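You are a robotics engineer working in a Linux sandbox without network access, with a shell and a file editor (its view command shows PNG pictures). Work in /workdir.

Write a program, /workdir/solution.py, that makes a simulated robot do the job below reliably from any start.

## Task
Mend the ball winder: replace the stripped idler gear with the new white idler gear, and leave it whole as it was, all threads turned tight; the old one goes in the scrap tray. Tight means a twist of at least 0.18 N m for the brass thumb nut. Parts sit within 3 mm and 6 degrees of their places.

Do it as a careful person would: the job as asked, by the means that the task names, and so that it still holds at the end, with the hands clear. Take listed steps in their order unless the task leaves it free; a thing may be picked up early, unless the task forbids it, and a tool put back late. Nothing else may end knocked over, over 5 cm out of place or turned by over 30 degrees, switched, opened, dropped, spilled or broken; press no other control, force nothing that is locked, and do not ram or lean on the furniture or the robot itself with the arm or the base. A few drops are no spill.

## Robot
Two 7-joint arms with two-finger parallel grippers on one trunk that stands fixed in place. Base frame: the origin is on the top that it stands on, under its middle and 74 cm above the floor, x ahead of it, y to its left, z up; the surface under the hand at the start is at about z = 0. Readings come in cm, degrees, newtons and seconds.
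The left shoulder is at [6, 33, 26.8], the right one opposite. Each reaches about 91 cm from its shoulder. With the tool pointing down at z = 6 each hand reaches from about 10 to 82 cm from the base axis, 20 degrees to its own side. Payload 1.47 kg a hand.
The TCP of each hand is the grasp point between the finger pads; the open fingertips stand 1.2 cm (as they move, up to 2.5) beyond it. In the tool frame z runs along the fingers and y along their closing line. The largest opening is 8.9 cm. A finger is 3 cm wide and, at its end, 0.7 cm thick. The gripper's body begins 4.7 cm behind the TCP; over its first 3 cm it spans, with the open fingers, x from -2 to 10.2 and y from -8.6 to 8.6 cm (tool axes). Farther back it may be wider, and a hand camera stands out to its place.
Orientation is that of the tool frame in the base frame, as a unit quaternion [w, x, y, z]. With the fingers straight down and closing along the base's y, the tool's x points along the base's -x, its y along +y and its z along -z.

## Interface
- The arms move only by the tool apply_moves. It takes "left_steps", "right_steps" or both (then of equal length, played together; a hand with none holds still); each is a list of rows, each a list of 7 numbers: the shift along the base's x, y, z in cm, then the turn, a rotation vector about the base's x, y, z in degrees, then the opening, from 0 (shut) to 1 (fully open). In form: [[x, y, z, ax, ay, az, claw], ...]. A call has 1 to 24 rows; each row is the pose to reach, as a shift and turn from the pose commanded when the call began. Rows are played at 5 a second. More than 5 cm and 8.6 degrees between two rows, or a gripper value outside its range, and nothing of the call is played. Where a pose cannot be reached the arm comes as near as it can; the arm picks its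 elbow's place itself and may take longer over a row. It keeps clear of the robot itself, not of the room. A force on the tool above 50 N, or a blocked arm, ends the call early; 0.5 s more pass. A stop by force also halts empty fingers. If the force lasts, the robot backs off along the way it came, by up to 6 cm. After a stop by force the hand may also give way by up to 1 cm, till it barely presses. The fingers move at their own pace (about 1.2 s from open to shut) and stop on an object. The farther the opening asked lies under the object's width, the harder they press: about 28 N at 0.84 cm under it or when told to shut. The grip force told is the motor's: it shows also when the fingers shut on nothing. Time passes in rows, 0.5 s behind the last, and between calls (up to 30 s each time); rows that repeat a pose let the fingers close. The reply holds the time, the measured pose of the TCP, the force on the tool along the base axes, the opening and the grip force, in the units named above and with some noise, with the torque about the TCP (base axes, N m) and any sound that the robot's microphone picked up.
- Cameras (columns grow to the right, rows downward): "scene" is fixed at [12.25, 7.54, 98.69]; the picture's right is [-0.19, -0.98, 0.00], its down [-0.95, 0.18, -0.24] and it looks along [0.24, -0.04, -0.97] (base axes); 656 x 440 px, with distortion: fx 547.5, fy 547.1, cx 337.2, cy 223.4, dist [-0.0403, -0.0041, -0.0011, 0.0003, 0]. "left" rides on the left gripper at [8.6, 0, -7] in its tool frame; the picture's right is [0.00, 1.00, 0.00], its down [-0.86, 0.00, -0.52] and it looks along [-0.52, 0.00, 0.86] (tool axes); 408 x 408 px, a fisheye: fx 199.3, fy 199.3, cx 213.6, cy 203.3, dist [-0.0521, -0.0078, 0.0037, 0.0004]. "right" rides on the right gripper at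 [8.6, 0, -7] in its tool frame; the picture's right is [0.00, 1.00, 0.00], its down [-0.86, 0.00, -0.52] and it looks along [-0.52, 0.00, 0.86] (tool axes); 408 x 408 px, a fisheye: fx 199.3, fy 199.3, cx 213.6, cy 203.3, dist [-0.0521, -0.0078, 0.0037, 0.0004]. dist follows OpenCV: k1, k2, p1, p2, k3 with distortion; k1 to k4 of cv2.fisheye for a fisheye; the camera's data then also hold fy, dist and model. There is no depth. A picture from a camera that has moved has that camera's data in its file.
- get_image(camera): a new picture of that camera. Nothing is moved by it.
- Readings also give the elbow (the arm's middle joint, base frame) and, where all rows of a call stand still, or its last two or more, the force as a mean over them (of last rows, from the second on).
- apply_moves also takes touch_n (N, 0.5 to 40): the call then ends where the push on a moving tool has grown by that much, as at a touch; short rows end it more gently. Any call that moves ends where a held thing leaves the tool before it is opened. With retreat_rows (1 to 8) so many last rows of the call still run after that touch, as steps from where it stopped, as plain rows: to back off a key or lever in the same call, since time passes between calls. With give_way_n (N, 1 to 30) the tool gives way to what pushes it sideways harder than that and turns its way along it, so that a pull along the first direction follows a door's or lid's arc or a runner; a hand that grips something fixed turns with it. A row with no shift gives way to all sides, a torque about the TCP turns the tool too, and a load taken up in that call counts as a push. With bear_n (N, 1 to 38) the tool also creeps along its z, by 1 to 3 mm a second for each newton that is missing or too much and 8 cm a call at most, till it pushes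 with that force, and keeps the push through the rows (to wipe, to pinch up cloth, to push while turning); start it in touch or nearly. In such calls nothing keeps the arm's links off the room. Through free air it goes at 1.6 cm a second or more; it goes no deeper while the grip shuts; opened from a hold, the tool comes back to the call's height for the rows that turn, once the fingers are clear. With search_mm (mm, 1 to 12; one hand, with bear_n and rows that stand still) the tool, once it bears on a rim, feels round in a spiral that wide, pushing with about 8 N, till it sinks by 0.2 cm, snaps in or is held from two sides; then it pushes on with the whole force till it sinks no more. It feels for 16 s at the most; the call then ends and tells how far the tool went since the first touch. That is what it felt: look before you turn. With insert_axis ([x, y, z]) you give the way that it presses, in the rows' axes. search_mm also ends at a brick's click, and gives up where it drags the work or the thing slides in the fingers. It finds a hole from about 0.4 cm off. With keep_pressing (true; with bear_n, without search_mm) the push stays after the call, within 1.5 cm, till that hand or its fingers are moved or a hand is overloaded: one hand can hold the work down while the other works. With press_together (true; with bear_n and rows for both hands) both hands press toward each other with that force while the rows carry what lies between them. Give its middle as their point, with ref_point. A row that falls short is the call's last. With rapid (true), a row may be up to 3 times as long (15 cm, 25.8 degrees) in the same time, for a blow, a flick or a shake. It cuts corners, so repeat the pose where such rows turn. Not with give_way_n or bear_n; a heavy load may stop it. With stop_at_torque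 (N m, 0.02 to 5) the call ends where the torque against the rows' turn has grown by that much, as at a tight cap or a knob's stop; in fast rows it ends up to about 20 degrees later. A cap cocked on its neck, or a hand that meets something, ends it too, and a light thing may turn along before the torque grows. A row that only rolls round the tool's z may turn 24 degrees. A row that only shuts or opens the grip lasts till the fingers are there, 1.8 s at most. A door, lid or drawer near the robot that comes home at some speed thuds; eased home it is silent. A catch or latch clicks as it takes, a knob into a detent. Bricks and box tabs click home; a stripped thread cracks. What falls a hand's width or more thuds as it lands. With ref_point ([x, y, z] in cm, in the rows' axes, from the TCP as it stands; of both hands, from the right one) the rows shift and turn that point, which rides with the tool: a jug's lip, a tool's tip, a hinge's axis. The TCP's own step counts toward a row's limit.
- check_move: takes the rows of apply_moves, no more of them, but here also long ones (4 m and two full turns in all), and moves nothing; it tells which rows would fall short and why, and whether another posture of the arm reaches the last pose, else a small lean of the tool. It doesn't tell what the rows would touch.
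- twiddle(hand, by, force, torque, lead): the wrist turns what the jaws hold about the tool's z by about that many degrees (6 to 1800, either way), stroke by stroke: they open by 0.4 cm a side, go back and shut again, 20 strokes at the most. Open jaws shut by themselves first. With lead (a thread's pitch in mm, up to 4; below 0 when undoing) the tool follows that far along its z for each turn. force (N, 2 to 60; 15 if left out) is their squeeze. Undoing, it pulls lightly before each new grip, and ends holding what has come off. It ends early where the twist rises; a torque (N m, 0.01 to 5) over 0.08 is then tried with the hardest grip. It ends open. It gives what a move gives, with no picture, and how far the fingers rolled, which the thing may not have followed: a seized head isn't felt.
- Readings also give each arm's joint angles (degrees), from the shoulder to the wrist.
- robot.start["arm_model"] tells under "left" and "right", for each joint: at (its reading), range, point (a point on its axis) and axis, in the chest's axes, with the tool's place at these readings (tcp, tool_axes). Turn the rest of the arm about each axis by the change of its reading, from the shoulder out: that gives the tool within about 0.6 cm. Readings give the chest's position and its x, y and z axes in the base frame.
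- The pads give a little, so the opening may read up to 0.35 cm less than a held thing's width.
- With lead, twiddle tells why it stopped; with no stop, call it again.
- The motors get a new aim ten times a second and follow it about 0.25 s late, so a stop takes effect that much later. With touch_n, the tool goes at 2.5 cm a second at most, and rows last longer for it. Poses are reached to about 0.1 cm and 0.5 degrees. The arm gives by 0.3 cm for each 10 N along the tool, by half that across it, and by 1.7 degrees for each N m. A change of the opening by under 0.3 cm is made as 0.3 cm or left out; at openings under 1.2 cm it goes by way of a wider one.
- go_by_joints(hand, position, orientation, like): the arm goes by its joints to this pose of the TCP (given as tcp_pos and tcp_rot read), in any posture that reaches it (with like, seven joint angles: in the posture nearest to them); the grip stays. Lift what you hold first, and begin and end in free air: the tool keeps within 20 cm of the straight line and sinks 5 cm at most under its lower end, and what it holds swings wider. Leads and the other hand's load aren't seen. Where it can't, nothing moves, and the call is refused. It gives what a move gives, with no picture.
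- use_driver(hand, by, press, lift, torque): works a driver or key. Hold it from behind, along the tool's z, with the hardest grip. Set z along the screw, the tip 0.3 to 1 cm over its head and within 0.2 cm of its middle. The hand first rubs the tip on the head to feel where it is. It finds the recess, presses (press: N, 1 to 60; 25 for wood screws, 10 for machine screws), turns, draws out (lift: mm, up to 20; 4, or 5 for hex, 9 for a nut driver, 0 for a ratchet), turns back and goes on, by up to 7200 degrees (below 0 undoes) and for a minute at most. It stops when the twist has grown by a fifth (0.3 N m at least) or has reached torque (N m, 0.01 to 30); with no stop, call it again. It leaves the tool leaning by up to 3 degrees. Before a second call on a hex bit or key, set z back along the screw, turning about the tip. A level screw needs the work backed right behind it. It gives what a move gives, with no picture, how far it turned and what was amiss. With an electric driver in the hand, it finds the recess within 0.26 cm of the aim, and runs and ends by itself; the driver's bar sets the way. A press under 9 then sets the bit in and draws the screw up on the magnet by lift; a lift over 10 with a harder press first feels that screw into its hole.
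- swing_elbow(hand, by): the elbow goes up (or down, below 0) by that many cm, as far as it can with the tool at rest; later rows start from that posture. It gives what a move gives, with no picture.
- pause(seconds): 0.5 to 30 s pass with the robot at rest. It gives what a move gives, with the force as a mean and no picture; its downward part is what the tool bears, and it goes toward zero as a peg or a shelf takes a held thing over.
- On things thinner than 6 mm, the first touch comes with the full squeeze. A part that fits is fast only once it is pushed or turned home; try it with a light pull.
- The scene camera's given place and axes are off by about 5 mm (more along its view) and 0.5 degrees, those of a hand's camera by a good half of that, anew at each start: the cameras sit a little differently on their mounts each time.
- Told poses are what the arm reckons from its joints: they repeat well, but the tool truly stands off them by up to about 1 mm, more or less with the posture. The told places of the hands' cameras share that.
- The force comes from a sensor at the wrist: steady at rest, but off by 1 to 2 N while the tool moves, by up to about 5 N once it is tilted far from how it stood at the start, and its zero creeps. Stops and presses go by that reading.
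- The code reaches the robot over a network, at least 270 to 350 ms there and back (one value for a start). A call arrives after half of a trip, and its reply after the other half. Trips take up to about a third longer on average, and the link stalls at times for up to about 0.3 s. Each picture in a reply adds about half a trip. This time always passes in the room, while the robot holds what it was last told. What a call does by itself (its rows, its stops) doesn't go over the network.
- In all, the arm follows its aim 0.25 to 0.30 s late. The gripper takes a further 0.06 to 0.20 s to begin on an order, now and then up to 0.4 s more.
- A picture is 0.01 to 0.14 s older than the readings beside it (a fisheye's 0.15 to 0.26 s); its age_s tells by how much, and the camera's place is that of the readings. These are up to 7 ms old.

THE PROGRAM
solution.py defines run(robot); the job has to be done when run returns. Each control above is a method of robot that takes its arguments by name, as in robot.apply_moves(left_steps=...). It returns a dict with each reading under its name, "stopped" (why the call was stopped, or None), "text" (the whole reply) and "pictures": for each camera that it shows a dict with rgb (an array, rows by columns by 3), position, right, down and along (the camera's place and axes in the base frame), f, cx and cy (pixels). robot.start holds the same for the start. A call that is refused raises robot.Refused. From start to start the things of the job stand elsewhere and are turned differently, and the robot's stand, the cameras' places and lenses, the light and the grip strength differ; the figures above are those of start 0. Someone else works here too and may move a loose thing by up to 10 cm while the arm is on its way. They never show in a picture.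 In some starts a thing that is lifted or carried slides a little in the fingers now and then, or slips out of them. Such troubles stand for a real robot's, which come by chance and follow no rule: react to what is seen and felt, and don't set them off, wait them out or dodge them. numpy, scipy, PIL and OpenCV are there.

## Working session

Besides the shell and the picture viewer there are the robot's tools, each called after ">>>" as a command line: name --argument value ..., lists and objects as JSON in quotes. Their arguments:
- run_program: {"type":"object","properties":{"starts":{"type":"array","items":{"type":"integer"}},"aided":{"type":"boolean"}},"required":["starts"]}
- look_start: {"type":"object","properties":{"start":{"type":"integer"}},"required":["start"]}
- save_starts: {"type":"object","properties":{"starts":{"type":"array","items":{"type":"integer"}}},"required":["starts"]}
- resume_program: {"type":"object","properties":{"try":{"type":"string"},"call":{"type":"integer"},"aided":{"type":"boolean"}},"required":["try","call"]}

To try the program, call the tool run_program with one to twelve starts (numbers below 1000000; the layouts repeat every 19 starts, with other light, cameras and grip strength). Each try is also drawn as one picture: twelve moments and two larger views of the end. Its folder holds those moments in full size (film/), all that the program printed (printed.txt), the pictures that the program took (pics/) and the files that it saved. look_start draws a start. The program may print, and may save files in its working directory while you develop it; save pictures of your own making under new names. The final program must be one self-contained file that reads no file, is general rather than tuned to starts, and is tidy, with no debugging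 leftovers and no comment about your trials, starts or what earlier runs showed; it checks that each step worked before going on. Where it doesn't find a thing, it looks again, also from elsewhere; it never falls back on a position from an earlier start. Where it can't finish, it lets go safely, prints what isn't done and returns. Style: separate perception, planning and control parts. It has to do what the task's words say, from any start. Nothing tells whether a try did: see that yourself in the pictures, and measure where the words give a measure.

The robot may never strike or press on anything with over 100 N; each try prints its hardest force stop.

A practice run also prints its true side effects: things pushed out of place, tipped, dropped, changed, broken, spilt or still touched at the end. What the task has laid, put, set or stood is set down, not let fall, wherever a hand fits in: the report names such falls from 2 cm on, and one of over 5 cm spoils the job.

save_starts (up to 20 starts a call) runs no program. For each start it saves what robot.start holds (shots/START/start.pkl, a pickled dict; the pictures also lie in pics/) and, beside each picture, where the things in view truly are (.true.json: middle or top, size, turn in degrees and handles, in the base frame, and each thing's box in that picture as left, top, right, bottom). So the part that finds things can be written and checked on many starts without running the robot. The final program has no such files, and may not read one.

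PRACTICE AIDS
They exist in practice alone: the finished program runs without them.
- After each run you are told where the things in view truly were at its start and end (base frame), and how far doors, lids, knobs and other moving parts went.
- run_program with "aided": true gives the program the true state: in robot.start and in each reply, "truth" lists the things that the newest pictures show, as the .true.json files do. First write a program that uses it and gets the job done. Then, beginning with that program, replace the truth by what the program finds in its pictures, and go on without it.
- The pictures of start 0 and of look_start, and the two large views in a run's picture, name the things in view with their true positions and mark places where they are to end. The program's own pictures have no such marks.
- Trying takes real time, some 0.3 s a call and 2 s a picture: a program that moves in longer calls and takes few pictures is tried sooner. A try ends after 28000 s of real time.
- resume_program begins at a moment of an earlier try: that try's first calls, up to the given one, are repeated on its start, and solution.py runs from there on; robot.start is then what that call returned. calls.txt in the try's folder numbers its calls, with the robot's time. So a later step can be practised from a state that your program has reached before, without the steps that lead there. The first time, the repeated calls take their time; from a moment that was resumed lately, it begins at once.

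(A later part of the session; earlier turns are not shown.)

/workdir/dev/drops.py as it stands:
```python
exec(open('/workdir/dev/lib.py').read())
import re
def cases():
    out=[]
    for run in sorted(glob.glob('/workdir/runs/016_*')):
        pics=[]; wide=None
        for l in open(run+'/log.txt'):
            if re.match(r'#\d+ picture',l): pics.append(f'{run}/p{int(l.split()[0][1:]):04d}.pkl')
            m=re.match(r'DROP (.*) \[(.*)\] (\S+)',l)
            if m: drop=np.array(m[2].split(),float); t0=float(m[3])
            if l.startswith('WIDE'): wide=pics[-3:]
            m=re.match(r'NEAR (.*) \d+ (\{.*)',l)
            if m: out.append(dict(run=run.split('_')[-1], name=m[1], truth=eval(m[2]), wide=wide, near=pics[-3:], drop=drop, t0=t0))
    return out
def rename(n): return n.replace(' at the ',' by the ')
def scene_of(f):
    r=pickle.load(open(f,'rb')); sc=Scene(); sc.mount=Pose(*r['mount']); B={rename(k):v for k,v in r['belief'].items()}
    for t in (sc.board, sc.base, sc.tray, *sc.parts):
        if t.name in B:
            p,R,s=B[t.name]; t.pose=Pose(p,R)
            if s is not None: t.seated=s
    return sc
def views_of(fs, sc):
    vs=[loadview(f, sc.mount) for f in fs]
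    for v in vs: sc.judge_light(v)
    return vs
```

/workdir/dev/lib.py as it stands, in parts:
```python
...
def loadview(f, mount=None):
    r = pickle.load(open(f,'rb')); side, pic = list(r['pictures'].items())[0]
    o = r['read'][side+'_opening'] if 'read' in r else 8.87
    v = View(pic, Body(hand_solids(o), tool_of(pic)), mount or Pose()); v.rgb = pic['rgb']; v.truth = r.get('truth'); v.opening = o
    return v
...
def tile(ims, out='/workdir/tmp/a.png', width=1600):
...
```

```bash
cd /workdir && grep -nE "^(==|!!|  DROP|  >|   locate)" runs/020_start10/log.txt | cut -c1-150 | awk 'NR>8' | uniq -f1 | head -120; grep -n "50 N\|force on the tool" runs/020_start10/log.txt | grep -v "as much as was asked" | cut -c1-400
```

```text
74:   locate cone -> True [ 26.74 -43.83   6.05] err=[-0.03  0.12 -0.02] dyaw=0.0 tilt=116.9/117 e=0.74/617 cpu=9.2
77:  > reach_aslant right ['cone']
85:  > park right ['']
107:  > find_fallen right ['cone', '']
122:   locate cone -> True [33.92 -4.9   4.05] err=[ 0.    0.09 -0.05] dyaw=0.0 tilt=101.9/102 e=0.80/631 cpu=8.8
123:  > reach_aslant right ['cone']
131:  > park right ['']
145:  > find_fallen right ['cone', '']
160:   locate cone -> True [37.15 -1.03  4.04] err=[-0.01  0.01 -0.07] dyaw=0.0 tilt=102.0/102 e=0.80/629 cpu=10.4
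161:  > reach_aslant right ['cone']
170:  > park right ['']
184:  > find_fallen right ['cone', '']
199:   locate cone -> True [33.27 -0.81  0.9 ] err=[ 0.07 -0.01 -0.05] dyaw=0.0 tilt=0.0/0 e=0.91/612 cpu=10.5
200:== drop crank 0
214:!! SETBACK the hand cannot reach its aim
215:== drop crank 0
216:  > park right ['']
231:== drop nut by the crank 0
296:  DROP nut by the crank [ 29.62 -16.6    7.85] 33.57761581811492
298:  > find_fallen right ['nut by the crank', '']
313:   locate nut by the crank -> True [ 29.78 -16.45   1.4 ] err=[ 0.02  0.05 -0.06] dyaw=0.0 tilt=47.4/47 e=0.83/239 cpu=9.4
319:  > reach_aslant right ['nut by the crank']
327:  > park right ['']
342:  > find_fallen right ['nut by the crank', '']
362:   locate nut by the crank -> True [ 36.45 -12.86   0.9 ] err=[-0.05  0.04 -0.  ] dyaw=0.0 tilt=0.0/0 e=0.92/223 cpu=8.4
367:== drop nut by the crank 1
387:  DROP nut by the crank [ 33.95 -15.5    7.86] 19.301812982372663
389:  > find_fallen right ['nut by the crank', '']
404:   locate nut by the crank -> True [ 33.26 -19.17   1.97] err=[ 0.05 -0.01 -0.15] dyaw=0.0 tilt=91.5/90 e=0.77/301 cpu=8.2
409:  > reach_aslant right ['nut by the crank']
411:!! SETBACK the fingers cannot get at the nut by the crank
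412:== drop nut by the crank 1
413:  > find_fallen right ['nut by the crank', '']
428:   locate nut by the crank -> True [ 33.32 -19.15   2.09] err=[ 0.12 -0.   -0.03] dyaw=0.0 tilt=91.2/90 e=0.82/301 cpu=9.0
433:  > reach_aslant right ['nut by the crank']
435:!! SETBACK the fingers cannot get at the nut by the crank
436:== drop nut by the crank 1
437:  > find_fallen right ['nut by the crank', '']
452:   locate nut by the crank -> True [ 33.22 -19.21   1.95] err=[ 0.02 -0.04 -0.17] dyaw=0.0 tilt=91.5/90 e=0.78/320 cpu=8.7
457:  > reach_aslant right ['nut by the crank']
459:!! SETBACK the fingers cannot get at the nut by the crank
460:== drop nut by the crank 1
461:  > find_fallen right ['nut by the crank', '']
477:   locate nut by the crank -> True [ 33.23 -19.23   1.96] err=[ 0.03 -0.06 -0.16] dyaw=0.0 tilt=91.5/90 e=0.77/316 cpu=9.3
482:  > reach_aslant right ['nut by the crank']
484:!! SETBACK the fingers cannot get at the nut by the crank
485:== drop nut by the crank 1
486:  > find_fallen right ['nut by the crank', '']
501:   locate nut by the crank -> True [ 33.22 -19.14   2.04] err=[ 0.02  0.01 -0.1 ] dyaw=0.0 tilt=92.8/90 e=0.76/305 cpu=8.7
506:  > reach_aslant right ['nut by the crank']
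508:!! SETBACK the fingers cannot get at the nut by the crank
509:== drop nut by the crank 1
510:  > find_fallen right ['nut by the crank', '']
525:   locate nut by the crank -> True [ 33.29 -19.12   2.08] err=[ 0.09  0.03 -0.04] dyaw=0.0 tilt=91.1/90 e=0.75/320 cpu=7.4
530:  > reach_aslant right ['nut by the crank']
532:!! SETBACK the fingers cannot get at the nut by the crank
533:== drop nut by the crank 1
534:  > find_fallen right ['nut by the crank', '']
549:   locate nut by the crank -> True [ 33.24 -19.17   1.98] err=[ 0.04 -0.01 -0.14] dyaw=0.0 tilt=91.8/90 e=0.74/320 cpu=9.0
554:  > reach_aslant right ['nut by the crank']
556:!! SETBACK the fingers cannot get at the nut by the crank
557:== drop nut by the crank 1
558:  > find_fallen right ['nut by the crank', '']
573:   locate nut by the crank -> True [ 33.29 -19.13   2.04] err=[ 0.09  0.03 -0.08] dyaw=0.0 tilt=91.1/90 e=0.82/320 cpu=8.9
578:  > reach_aslant right ['nut by the crank']
580:!! SETBACK the fingers cannot get at the nut by the crank
581:!! FAILED drop nut by the crank 1
582:== drop nut by the cone 0
583:  > find_fallen right ['nut by the crank', '']
599:   locate nut by the crank -> True [ 33.22 -19.15   2.08] err=[ 0.02 -0.   -0.07] dyaw=0.0 tilt=93.5/90 e=0.77/295 cpu=9.0
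666:  DROP nut by the cone [ 31.46 -46.5    8.47] 20.440496909653326
668:  > find_fallen right ['nut by the cone', '']
683:   locate nut by the cone -> True [ 31.03 -46.68   0.9 ] err=[-0.07  0.12  0.  ] dyaw=0.0 tilt=0.0/0 e=0.87/220 cpu=8.1
733:!! SETBACK the fingers do not get round the nut by the cone
734:== drop nut by the cone 0
735:  > find_fallen right ['nut by the cone', '']
751:   locate nut by the cone -> True [ 31.02 -46.61   0.9 ] err=[-0.08  0.19  0.  ] dyaw=0.0 tilt=0.0/0 e=0.86/219 cpu=9.3
756:  > reach_aslant right ['nut by the cone']
764:  > park right ['']
780:  > find_fallen right ['nut by the cone', '']
795:   locate nut by the cone -> True [ 31.4  -51.73   0.9 ] err=[0.   0.07 0.  ] dyaw=0.0 tilt=0.0/0 e=0.89/223 cpu=7.5
800:== drop nut by the cone 1
820:  DROP nut by the cone [ 32.63 -49.03   8.41] 34.690679406869435
822:  > find_fallen right ['nut by the cone', '']
837:   locate nut by the cone -> True [ 32.98 -48.75   0.9 ] err=[-0.02  0.15  0.  ] dyaw=0.0 tilt=0.0/0 e=0.89/223 cpu=10.0
885:  > park right ['']
900:== drop cover 0
916:  DROP cover [ 37.1  -32.66   6.65] 2.8477941974140313
918:  > find_fallen right ['cover', '']
937:   locate cover -> True [ 36.93 -32.69   1.77] err=[ 0.02  0.02 -0.09] dyaw=0.6 tilt=21.3/20 e=0.73/1076 cpu=7.3
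942:  > reach_aslant right ['cover']
951:  > park right ['']
969:  > find_fallen right ['cover', '']
992:   locate cover -> True [ 41.34 -32.71   0.9 ] err=[-0.06  0.09 -0.  ] dyaw=-0.1 tilt=0.0/0 e=0.80/1110 cpu=6.7
995:== drop stripped gear 0
1010:  DROP stripped gear [ 30.63 -26.53   8.  ] 3.871150785351575
1012:  > find_fallen right ['stripped gear', '']
1028:   locate stripped gear -> True [ 30.92 -26.97   4.94] err=[0.08 0.03 0.  ] dyaw=0.0 tilt=51.1/51 e=0.69/394 cpu=8.3
1035:  > reach_aslant right ['stripped gear']
1042:  > park right ['']
1059:  > find_fallen right ['stripped gear', '']
1077:   locate stripped gear -> True [ 37.37 -13.76   0.9 ] err=[ 0.07  0.04 -0.05] dyaw=0.0 tilt=0.0/0 e=0.73/410 cpu=9.7
1090:== drop white gear 0
1122:  DROP white gear [ 36.84 -44.62   6.23] 32.028350960834935
1124:  > find_fallen right ['white gear', '']
1142:   locate white gear -> True [ 37.1  -45.07   0.9 ] err=[-0.    0.03 -0.05] dyaw=0.0 tilt=0.0/0 e=0.82/403 cpu=8.1
1149:  > reach_aslant right ['white gear']
1151:!! SETBACK the fingers cannot get at the white gear
1152:== drop white gear 0
1153:  > find_fallen right ['white gear', '']
1171:   locate white gear -> True [ 37.08 -45.06   0.9 ] err=[-0.02  0.04 -0.05] dyaw=0.0 tilt=0.0/0 e=0.79/404 cpu=10.0
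1178:  > reach_aslant right ['white gear']
1180:!! SETBACK the fingers cannot get at the white gear
1181:== drop white gear 0
1182:  > find_fallen right ['white gear', '']
1201:   locate white gear -> True [ 37.07 -45.04   0.9 ] err=[-0.03  0.06 -0.05] dyaw=0.0 tilt=0.0/0 e=0.80/402 cpu=9.6
1208:  > reach_aslant right ['white gear']
1210:!! SETBACK the fingers cannot get at the white gear
1211:== drop white gear 0
1212:  > find_fallen right ['white gear', '']
1055:#728 r t=1630 9 [ 0.02  0.04 -1.72  0.14 -0.05 -0.2   0.  ] {'touch_n': 3.0} p=[ 36.77 -14.14   3.72] f=29.4 tl=44.4 F=[ 0.8 -0.3  2.9] T=0.00 o=3.44 j7=173 stopped in row 5 (right hand): the force on the tool passed its limit at 50 N (the readings are from after the stop); the commanded pose is now the measured one
```

```bash
cd /workdir && cat dev/lib.py dev/t4.py; ls runs/020_start10 | head; ls runs/020_start10/*.pkl | wc -l
```

```text
import pickle, glob, json, sys, time, os
from PIL import Image
for _f in sorted(glob.glob('/workdir/src/*.py')): exec(compile(open(_f).read(), _f, 'exec'))
np.set_printoptions(suppress=True, precision=2, linewidth=200)
def tool_of(pic):
    cam = Pose(pic['position'], np.c_[pic['right'], pic['down'], pic['along']])
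    a = math.radians(31.2)
    return cam @ Pose([8.6,0,-7], np.c_[[0,1,0],[-math.cos(a),0,-math.sin(a)],[-math.sin(a),0,math.cos(a)]]).inverse()
def loadview(f, mount=None):
    r = pickle.load(open(f,'rb')); side, pic = list(r['pictures'].items())[0]
    o = r['read'][side+'_opening'] if 'read' in r else 8.87
    v = View(pic, Body(hand_solids(o), tool_of(pic)), mount or Pose()); v.rgb = pic['rgb']; v.truth = r.get('truth'); v.opening = o
    return v
SOL = lambda: {'ball winder base': (BASE, 0, 180), 'scrap tray': (TRAY, 0, 0), 'brass thumb nut': (NUT, 0, 0), 'gear cover': (COVER, 0, 180), 'winder crank': (CRANK, 1.4, 90),
       'winding cone': (CONE, 0, 0), 'white idler gear': (gear_solids('white'), 0, 0), 'stripped idler gear': (gear_solids('brass'), 0, 0)}
def true_bodies(truth):
    out = {}
    for t in truth:
        if t['name'] in SOL() and 'centre' in t:
            s, off, dy = SOL()[t['name']]; R = about_z(t['yaw']+dy)
            name = t['name'] + ('2' if t['name'] in out else '')
            out[name] = Body(s, Pose(at_height(t['centre'], t['foot_top_z'][0]) + R[:,0]*off, R))
    return out
def overlay(v, bodies, others=(), scale=4, crop=True, spacing=0.15, pad=12):
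    im = cv2.resize(v.rgb, None, fx=scale, fy=scale, interpolation=cv2.INTER_CUBIC)
    im = (255*(im/255.)**0.75).astype(np.uint8)
    P,T = v.outline(list(bodies), list(others), spacing); U = v.project(P)
    for u in U: cv2.circle(im, tuple(int(round(x)) for x in (u+.5)*scale-.5), 1 if scale>2 else 0, (0,255,0), -1)
    if crop and len(U):
        a = np.maximum((U.min(0)-pad)*scale,0).astype(int); b = ((U.max(0)+pad)*scale).astype(int); im = im[a[1]:b[1], a[0]:b[0]]
    return im
def tile(ims, out='/workdir/tmp/a.png', width=1600):
    x=y=h=0; pos=[]
    for i in ims:
        if x+i.shape[1]>width and x: x=0; y+=h; h=0
        pos.append((x,y)); x+=i.shape[1]+3; h=max(h,i.shape[0]+3)
    W=Image.new('RGB',(max(p[0]+i.shape[1] for p,i in zip(pos,ims)),y+h))
    for p,i in zip(pos,ims): W.paste(Image.fromarray(i),p)
    W.save(out)
exec(open('/workdir/dev/drops.py').read())
from multiprocessing import Pool
def one(a):
    c,p,R=a; sc=scene_of(c['wide'][0]); part=next(x for x in sc.parts if x.name==rename(c['name'])); part.pose=Pose(p,R)
    for x in sc.parts:
        if x is not part and not x.seated and x is not sc.new_gear: x.pose=None
    pls=sorted((Planner(sc,np.array([6,y,26.8])) for y in (-33,33)), key=lambda pl: pl.distance(sc.base.pose.p))
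    pl=next((q for q in pls if q.covers(p)),pls[0]); t=time.time(); txt=f"{c['run'][5:]} {c['name'][:3]} {'W' if pl is pls[0] else 'H'} at {(p-sc.base.pose.p)} tilt {part.pose.tilt:.0f}:"
    for k in range(3):
        g=pl.grasp(part); n=''
        if not g:
            G=list(itertools.islice(pl.slanted_grasps(part),30)); n=len(G)
            if not G: return txt+' NO GRASP'
            g=G[0]
        grip=pl.grip_on(part,g.tool); q=next(pl.parkings(part,grip,g,part.pose.p,pls[0]),None)
        if not q: return txt+' NO PLACE'
        lean=lambda T: round(math.degrees(math.atan2(T.R[2,0],-T.R[2,2])))
        m=grip([0,0,part.waist]); new=q@grip
        if g.plain: return txt+f' plain {time.time()-t:.0f}s'
        txt+=f" [{n} f{wrap(g.tool.facing-pl.bearing(g.tool.p)):.0f} l{lean(g.tool)} r{math.degrees(math.asin(g.tool.R[2,1])):.0f} w{g.width} x{m[0]:.1f} d{fingertip(g.width)-m[2]:.1f} -> f{wrap(q.facing-pl.bearing(q.p)):.0f} l{lean(q)} t{new.tilt:.0f} z{part.shape.at(new).corners()[:,2].min()-.9:.1f} {norm((new.p-part.pose.p)[:2]):.0f}cm]"
        part.pose=new.upright().level_with(BOARD_TOP) if new.tilt<part.steady else new
    return txt+' STUCK'
print('\n'.join(t for t in sorted(Pool(2).map(one,pickle.load(open('/workdir/tmp/fallen.pkl','rb')),1),key=lambda t:t.split()[1]) if '[' in t.split(':')[1] or 'NO' in t))
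calls.txt
film
film.png
log.txt
p0004.pkl
p0006.pkl
p0008.pkl
p0010.pkl
p0012.pkl
p0014.pkl
241
```

```bash
cd /workdir && sed -n '1040,1058p' runs/020_start10/log.txt | grep -v settle | cut -c1-330; sed -n '208,214p' runs/020_start10/log.txt | cut -c1-330; sed -n '700,733p' runs/020_start10/log.txt | grep -v settle| cut -c1-260; tail -5 runs/020_start10/printed.txt; grep -n picture runs/020_start10/log.txt | awk -F: '$1>390 && $1<405 || $1>1125 && $1<1143'
```

```text
#717 r t=1614 2 [0. 0. 0. 0. 0. 0. 0.]  p=[ 32.07 -26.01   6.96] f=59.7 tl=16.0 F=[1.  0.  2.1] T=0.00 o=3.44 j7=-48 
#718 r t=1616 4 [0. 0. 1. 0. 0. 0. 0.] {'touch_n': 14} p=[ 32.1  -26.03   7.96] f=59.7 tl=16.0 F=[1.  0.2 1.5] T=0.02 o=3.44 j7=-47 
  > park right ['']
#719 r t=1618 3 [0.   0.   3.01 0.   0.   0.   0.  ]  p=[ 32.09 -26.08  11.02] f=59.7 tl=16.4 F=[0.9 0.5 1.5] T=0.02 o=3.44 j7=-44 
#720 r t=1620 7 [ -1.14  -0.91   0.98  -9.55 -13.88 -46.58   0.  ]  p=[ 30.91 -26.92  11.93] f=13.7 tl=0.5 F=[1.  0.3 1.7] T=0.01 o=3.44 j7=10 
#721 check_move every row is in reach
#722 r t=1623 6 [  6.84  12.01  -1.03  10.44 -42.82  -0.04   0.  ]  p=[ 37.75 -14.82  10.94] f=13.7 tl=44.1 F=[0.6 0.3 1.6] T=0.01 o=3.44 j7=125 
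#723 r t=1624 3 [ 0.   -0.09 -4.14  0.05 -0.38 -0.05  0.  ]  p=[ 37.84 -15.02   6.79] f=13.7 tl=44.5 F=[0.3 0.4 1.9] T=-0.01 o=3.44 j7=147 
#724 picture
   pose_in_hand stripped gear -> moved [0.   0.05 0.09] [0. 0. 0.] [ 38.5  -14.86   4.46] err=[-0.   -0.05  0.11] dyaw=0.0 tilt=0.3/0 e=0.62/370 cpu=0.0
#725 check_move every row is in reach
#726 r t=1627 2 [-1.03  0.88  0.    0.26  0.04 15.48  0.  ]  p=[ 36.79 -14.09   6.83] f=29.0 tl=44.6 F=[ 0.5 -0.2  1.6] T=0.07 o=3.44 j7=158 
#727 r t=1629 5 [ 0.02 -0.05 -2.43 -0.4  -0.08  0.2   0.  ] {'touch_n': 3.0} p=[ 36.79 -14.18   4.32] f=29.4 tl=44.4 F=[0.6 0.5 1.3] T=0.00 o=3.44 j7=168 
#728 r t=1630 9 [ 0.02  0.04 -1.72  0.14 -0.05 -0.2   0.  ] {'touch_n': 3.0} p=[ 36.77 -14.14   3.72] f=29.4 tl=44.4 F=[ 0.8 -0.3  2.9] T=0.00 o=3.44 j7=173 stopped in row 5 (right hand): the force on the tool passed its limit at 50 N (the readings are from after the stop); the commanded pose is now the measured one
#729 r t=1632 4 [0. 0. 0. 0. 0. 0. 0.]  p=[ 36.76 -14.11   3.72] f=29.4 tl=44.6 F=[1.3 0.4 2. ] T=0.02 o=3.44 j7=173 
#730 r t=1634 2 [0.   0.   0.   0.   0.   0.   0.53]  p=[ 36.76 -14.12   3.72] f=29.4 tl=44.6 F=[1.1 0.6 1.8] T=0.01 o=4.76 j7=173 
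#731 r t=1635 4 [0.   0.   4.   0.   0.   0.   0.53]  p=[ 36.76 -14.09   7.68] f=29.4 tl=44.4 F=[0.7 0.1 1.7] T=0.02 o=4.76 j7=137 
   follow_winder winder -> True [ 30.54 -32.97   0.9 ] err=[ 0.04  0.03 -0.05] dyaw=0.3 tilt=0.0/0 e=0.74/1056 cpu=0.2
#146 r t=308 1 [ 0.02 -0.01 -0.    0.11 -0.11 -0.03  0.54]  p=[ 30.5  -28.75   8.61] f=0.0 tl=0.1 F=[0.3 0.2 0.1] T=0.00 o=4.8 j7=17 
#147 r t=310 2 [0. 0. 0. 0. 0. 0. 0.]  p=[ 30.54 -28.81   8.61] f=0.0 tl=0.2 F=[ 0.6 -1.5  0.7] T=0.01 o=3.21 j7=17 
#148 r t=312 7 [0.  0.  1.8 0.  0.  0.  0. ] {'touch_n': 14} p=[ 30.63 -28.77  10.44] f=0.0 tl=0.1 F=[ 0.6 -0.2 -0.3] T=-0.01 o=3.21 j7=18 heard: pop
#149 r t=314 1 [0.   0.   0.47 0.   0.   0.   0.  ]  p=[ 30.55 -28.77  10.95] f=0.0 tl=0.1 F=[ 0.3 -0.1 -0.1] T=-0.02 o=3.21 j7=18 
#150 r t=315 5 [ -4.8    6.37  -0.04   0.11 -33.63   0.03   0.  ]  p=[ 27.99 -25.24  10.93] f=0.3 tl=18.2 F=[0.1 0.1 0. ] T=0.00 o=3.21 j7=68 right hand out of reach, approached as far as the arm can: row 3 (row 3: joint 4 at its end (1 is at the shoulder); short by 0.5 cm and 2.0 degrees)
!! SETBACK the hand cannot reach its aim
#494 picture
   confirm nut by the cone -> True [ 31.08 -46.69   0.9 ] err=[-0.02  0.11  0.  ] dyaw=0.0 tilt=0.0/0 e=0.80/73 cpu=0.0
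#495 r t=1134 1 [-0.03  0.06  0.   -0.32 -0.    0.09  0.39]  p=[ 31.04 -46.71  11.97] f=90.3 tl=0.2 F=[0.3 0.2 0.8] T=0.01 o=3.51 j7=-119 
#496 r t=1138 17 [ 0.04  0.02 -8.32 -0.16 -0.    0.09  0.39] {'touch_n': 4.0} p=[ 31.01 -46.72   3.68] f=90.2 tl=0.3 F=[0.2 0.2 1.1] T=0.01 o=3.51 j7=-118 
#497 picture
   confirm nut by the cone -> False [ 31.08 -46.69   0.9 ] err=[-0.02  0.11  0.  ] dyaw=0.0 tilt=0.0/0 e=0.76/44 cpu=0.0
#498 r t=1140 4 [0.   0.   4.97 0.   0.   0.   0.39]  p=[ 30.98 -46.7    8.6 ] f=90.3 tl=0.4 F=[ 0.6 -0.2  0.9] T=0.00 o=3.51 j7=-118 
#499 r t=1141 1 [0.   0.   0.21 0.   0.   0.   0.39]  p=[ 31.08 -46.76   8.81] f=90.2 tl=0.4 F=[0.6 0.1 0.6] T=0.01 o=3.51 j7=-118 
#500 r t=1142 2 [-0.    0.07  3.19  0.4   0.08  0.25  0.39]  p=[ 31.06 -46.56  12.04] f=90.8 tl=0.2 F=[ 0.2 -0.1  0.7] T=0.00 o=3.51 j7=-118 
#501 picture
   confirm nut by the cone -> True [ 31.09 -46.72   0.9 ] err=[-0.01  0.08  0.  ] dyaw=0.0 tilt=0.0/0 e=0.83/73 cpu=0.0
#502 r t=1144 1 [ 0.03 -0.16  0.   -0.16 -0.   -0.4   0.39]  p=[ 31.12 -46.75  12.  ] f=90.2 tl=0.3 F=[0.5 0.2 0.7] T=0.01 o=3.51 j7=-118 
#503 r t=1148 17 [-0.03  0.03 -8.35 -0.32 -0.    0.25  0.39] {'touch_n': 4.0} p=[ 31.11 -46.74   3.68] f=90.2 tl=0.4 F=[0.9 0.  1. ] T=0.01 o=3.51 j7=-117 
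#504 picture
   confirm nut by the cone -> False [ 31.09 -46.72   0.9 ] err=[-0.01  0.08  0.  ] dyaw=0.0 tilt=0.0/0 e=0.77/44 cpu=0.0
#505 r t=1150 4 [0.   0.   4.97 0.   0.   0.   0.39]  p=[ 31.01 -46.67   8.63] f=90.5 tl=0.4 F=[0.2 0.2 1.1] T=0.00 o=3.51 j7=-118 
#506 r t=1152 2 [ 0.08 -0.05  3.37  0.32 -0.16 -0.07  0.39]  p=[ 31.16 -46.77  12.03] f=90.5 tl=0.3 F=[0.3 0.  1.1] T=-0.01 o=3.51 j7=-119 
#507 picture
   confirm nut by the cone -> True [ 31.06 -46.69   0.9 ] err=[-0.04  0.11  0.  ] dyaw=0.0 tilt=0.0/0 e=0.77/73 cpu=0.0
#508 r t=1153 1 [-0.1   0.08  0.   -0.    0.32 -0.07  0.39]  p=[ 31.06 -46.73  11.99] f=90.5 tl=0.4 F=[0.5 0.1 1. ] T=-0.01 o=3.51 j7=-119 
#509 r t=1157 17 [-0.    0.04 -8.34 -0.32 -0.16 -0.07  0.39] {'touch_n': 4.0} p=[ 31.04 -46.68   3.67] f=90.5 tl=0.3 F=[0.5 0.4 1. ] T=0.00 o=3.51 j7=-118 
#510 picture
   confirm nut by the cone -> False [ 31.06 -46.69   0.9 ] err=[-0.04  0.11  0.  ] dyaw=0.0 tilt=0.0/0 e=0.77/41 cpu=0.0
#511 r t=1160 4 [0.   0.   4.98 0.   0.   0.   0.39]  p=[ 31.03 -46.7    8.65] f=90.5 tl=0.3 F=[0.6 0.  1. ] T=-0.01 o=3.51 j7=-118 
!! SETBACK the fingers do not get round the nut by the cone
While drop white gear 0: the fingers cannot get at the white gear
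While drop white gear 0: the fingers cannot get at the white gear
While drop white gear 0: the fingers cannot get at the white gear
FAILED drop white gear 0
time 2172.6 calls 904
392:#288 picture
394:#290 picture
396:#292 picture
399:#294 picture
401:#296 picture
403:#298 picture
1127:#768 picture
1130:#771 picture
1132:#773 picture
1135:#775 picture
1139:#779 picture
1141:#781 picture
```

```bash
cd /workdir && sed -n '711,712p;721,722p' runs/020_start10/log.txt | cut -c1-200; grep -n "settle nut by the cone" runs/020_start10/log.txt | awk -F: '$1>700 && $1<733' | cut -c1-120; cat > tmp/v.py <<'E'
exec(open('/workdir/dev/lib.py').read())
ims=[cv2.resize(loadview(f'/workdir/runs/020_start10/p{n:04d}.pkl').rgb,None,fx=1.3,fy=1.3) for n in (294,296,779)]
tile(ims)
E
python3 tmp/v.py
```

```text
#500 r t=1142 2 [-0.    0.07  3.19  0.4   0.08  0.25  0.39]  p=[ 31.06 -46.56  12.04] f=90.8 tl=0.2 F=[ 0.2 -0.1  0.7] T=0.00 o=3.51 j7=-118 
#501 picture
#505 r t=1150 4 [0.   0.   4.97 0.   0.   0.   0.39]  p=[ 31.01 -46.67   8.63] f=90.5 tl=0.4 F=[0.2 0.2 1.1] T=0.00 o=3.51 j7=-118 
#506 r t=1152 2 [ 0.08 -0.05  3.37  0.32 -0.16 -0.07  0.39]  p=[ 31.16 -46.77  12.03] f=90.5 tl=0.3 F=[0.3 0.  1.1] T=-0.01 o=3.51 j7=-119 
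701:      settle nut by the cone [ 31.08 -46.69   0.9 ] e=0.80/73 c=0.59 s=0.80 moved=0.02
707:      settle nut by the cone [ 31.07 -46.72   0.9 ] e=0.76/44 c=0.00 s=0.00 moved=0.04
713:      settle nut by the cone [ 31.09 -46.72   0.9 ] e=0.83/73 c=0.56 s=0.83 moved=0.03
719:      settle nut by the cone [ 31.08 -46.71   0.9 ] e=0.77/44 c=0.00 s=0.00 moved=0.01
724:      settle nut by the cone [ 31.06 -46.69   0.9 ] e=0.77/73 c=0.60 s=0.77 moved=0.04
730:      settle nut by the cone [ 31.07 -46.7    0.9 ] e=0.77/41 c=0.00 s=0.00 moved=0.02
```

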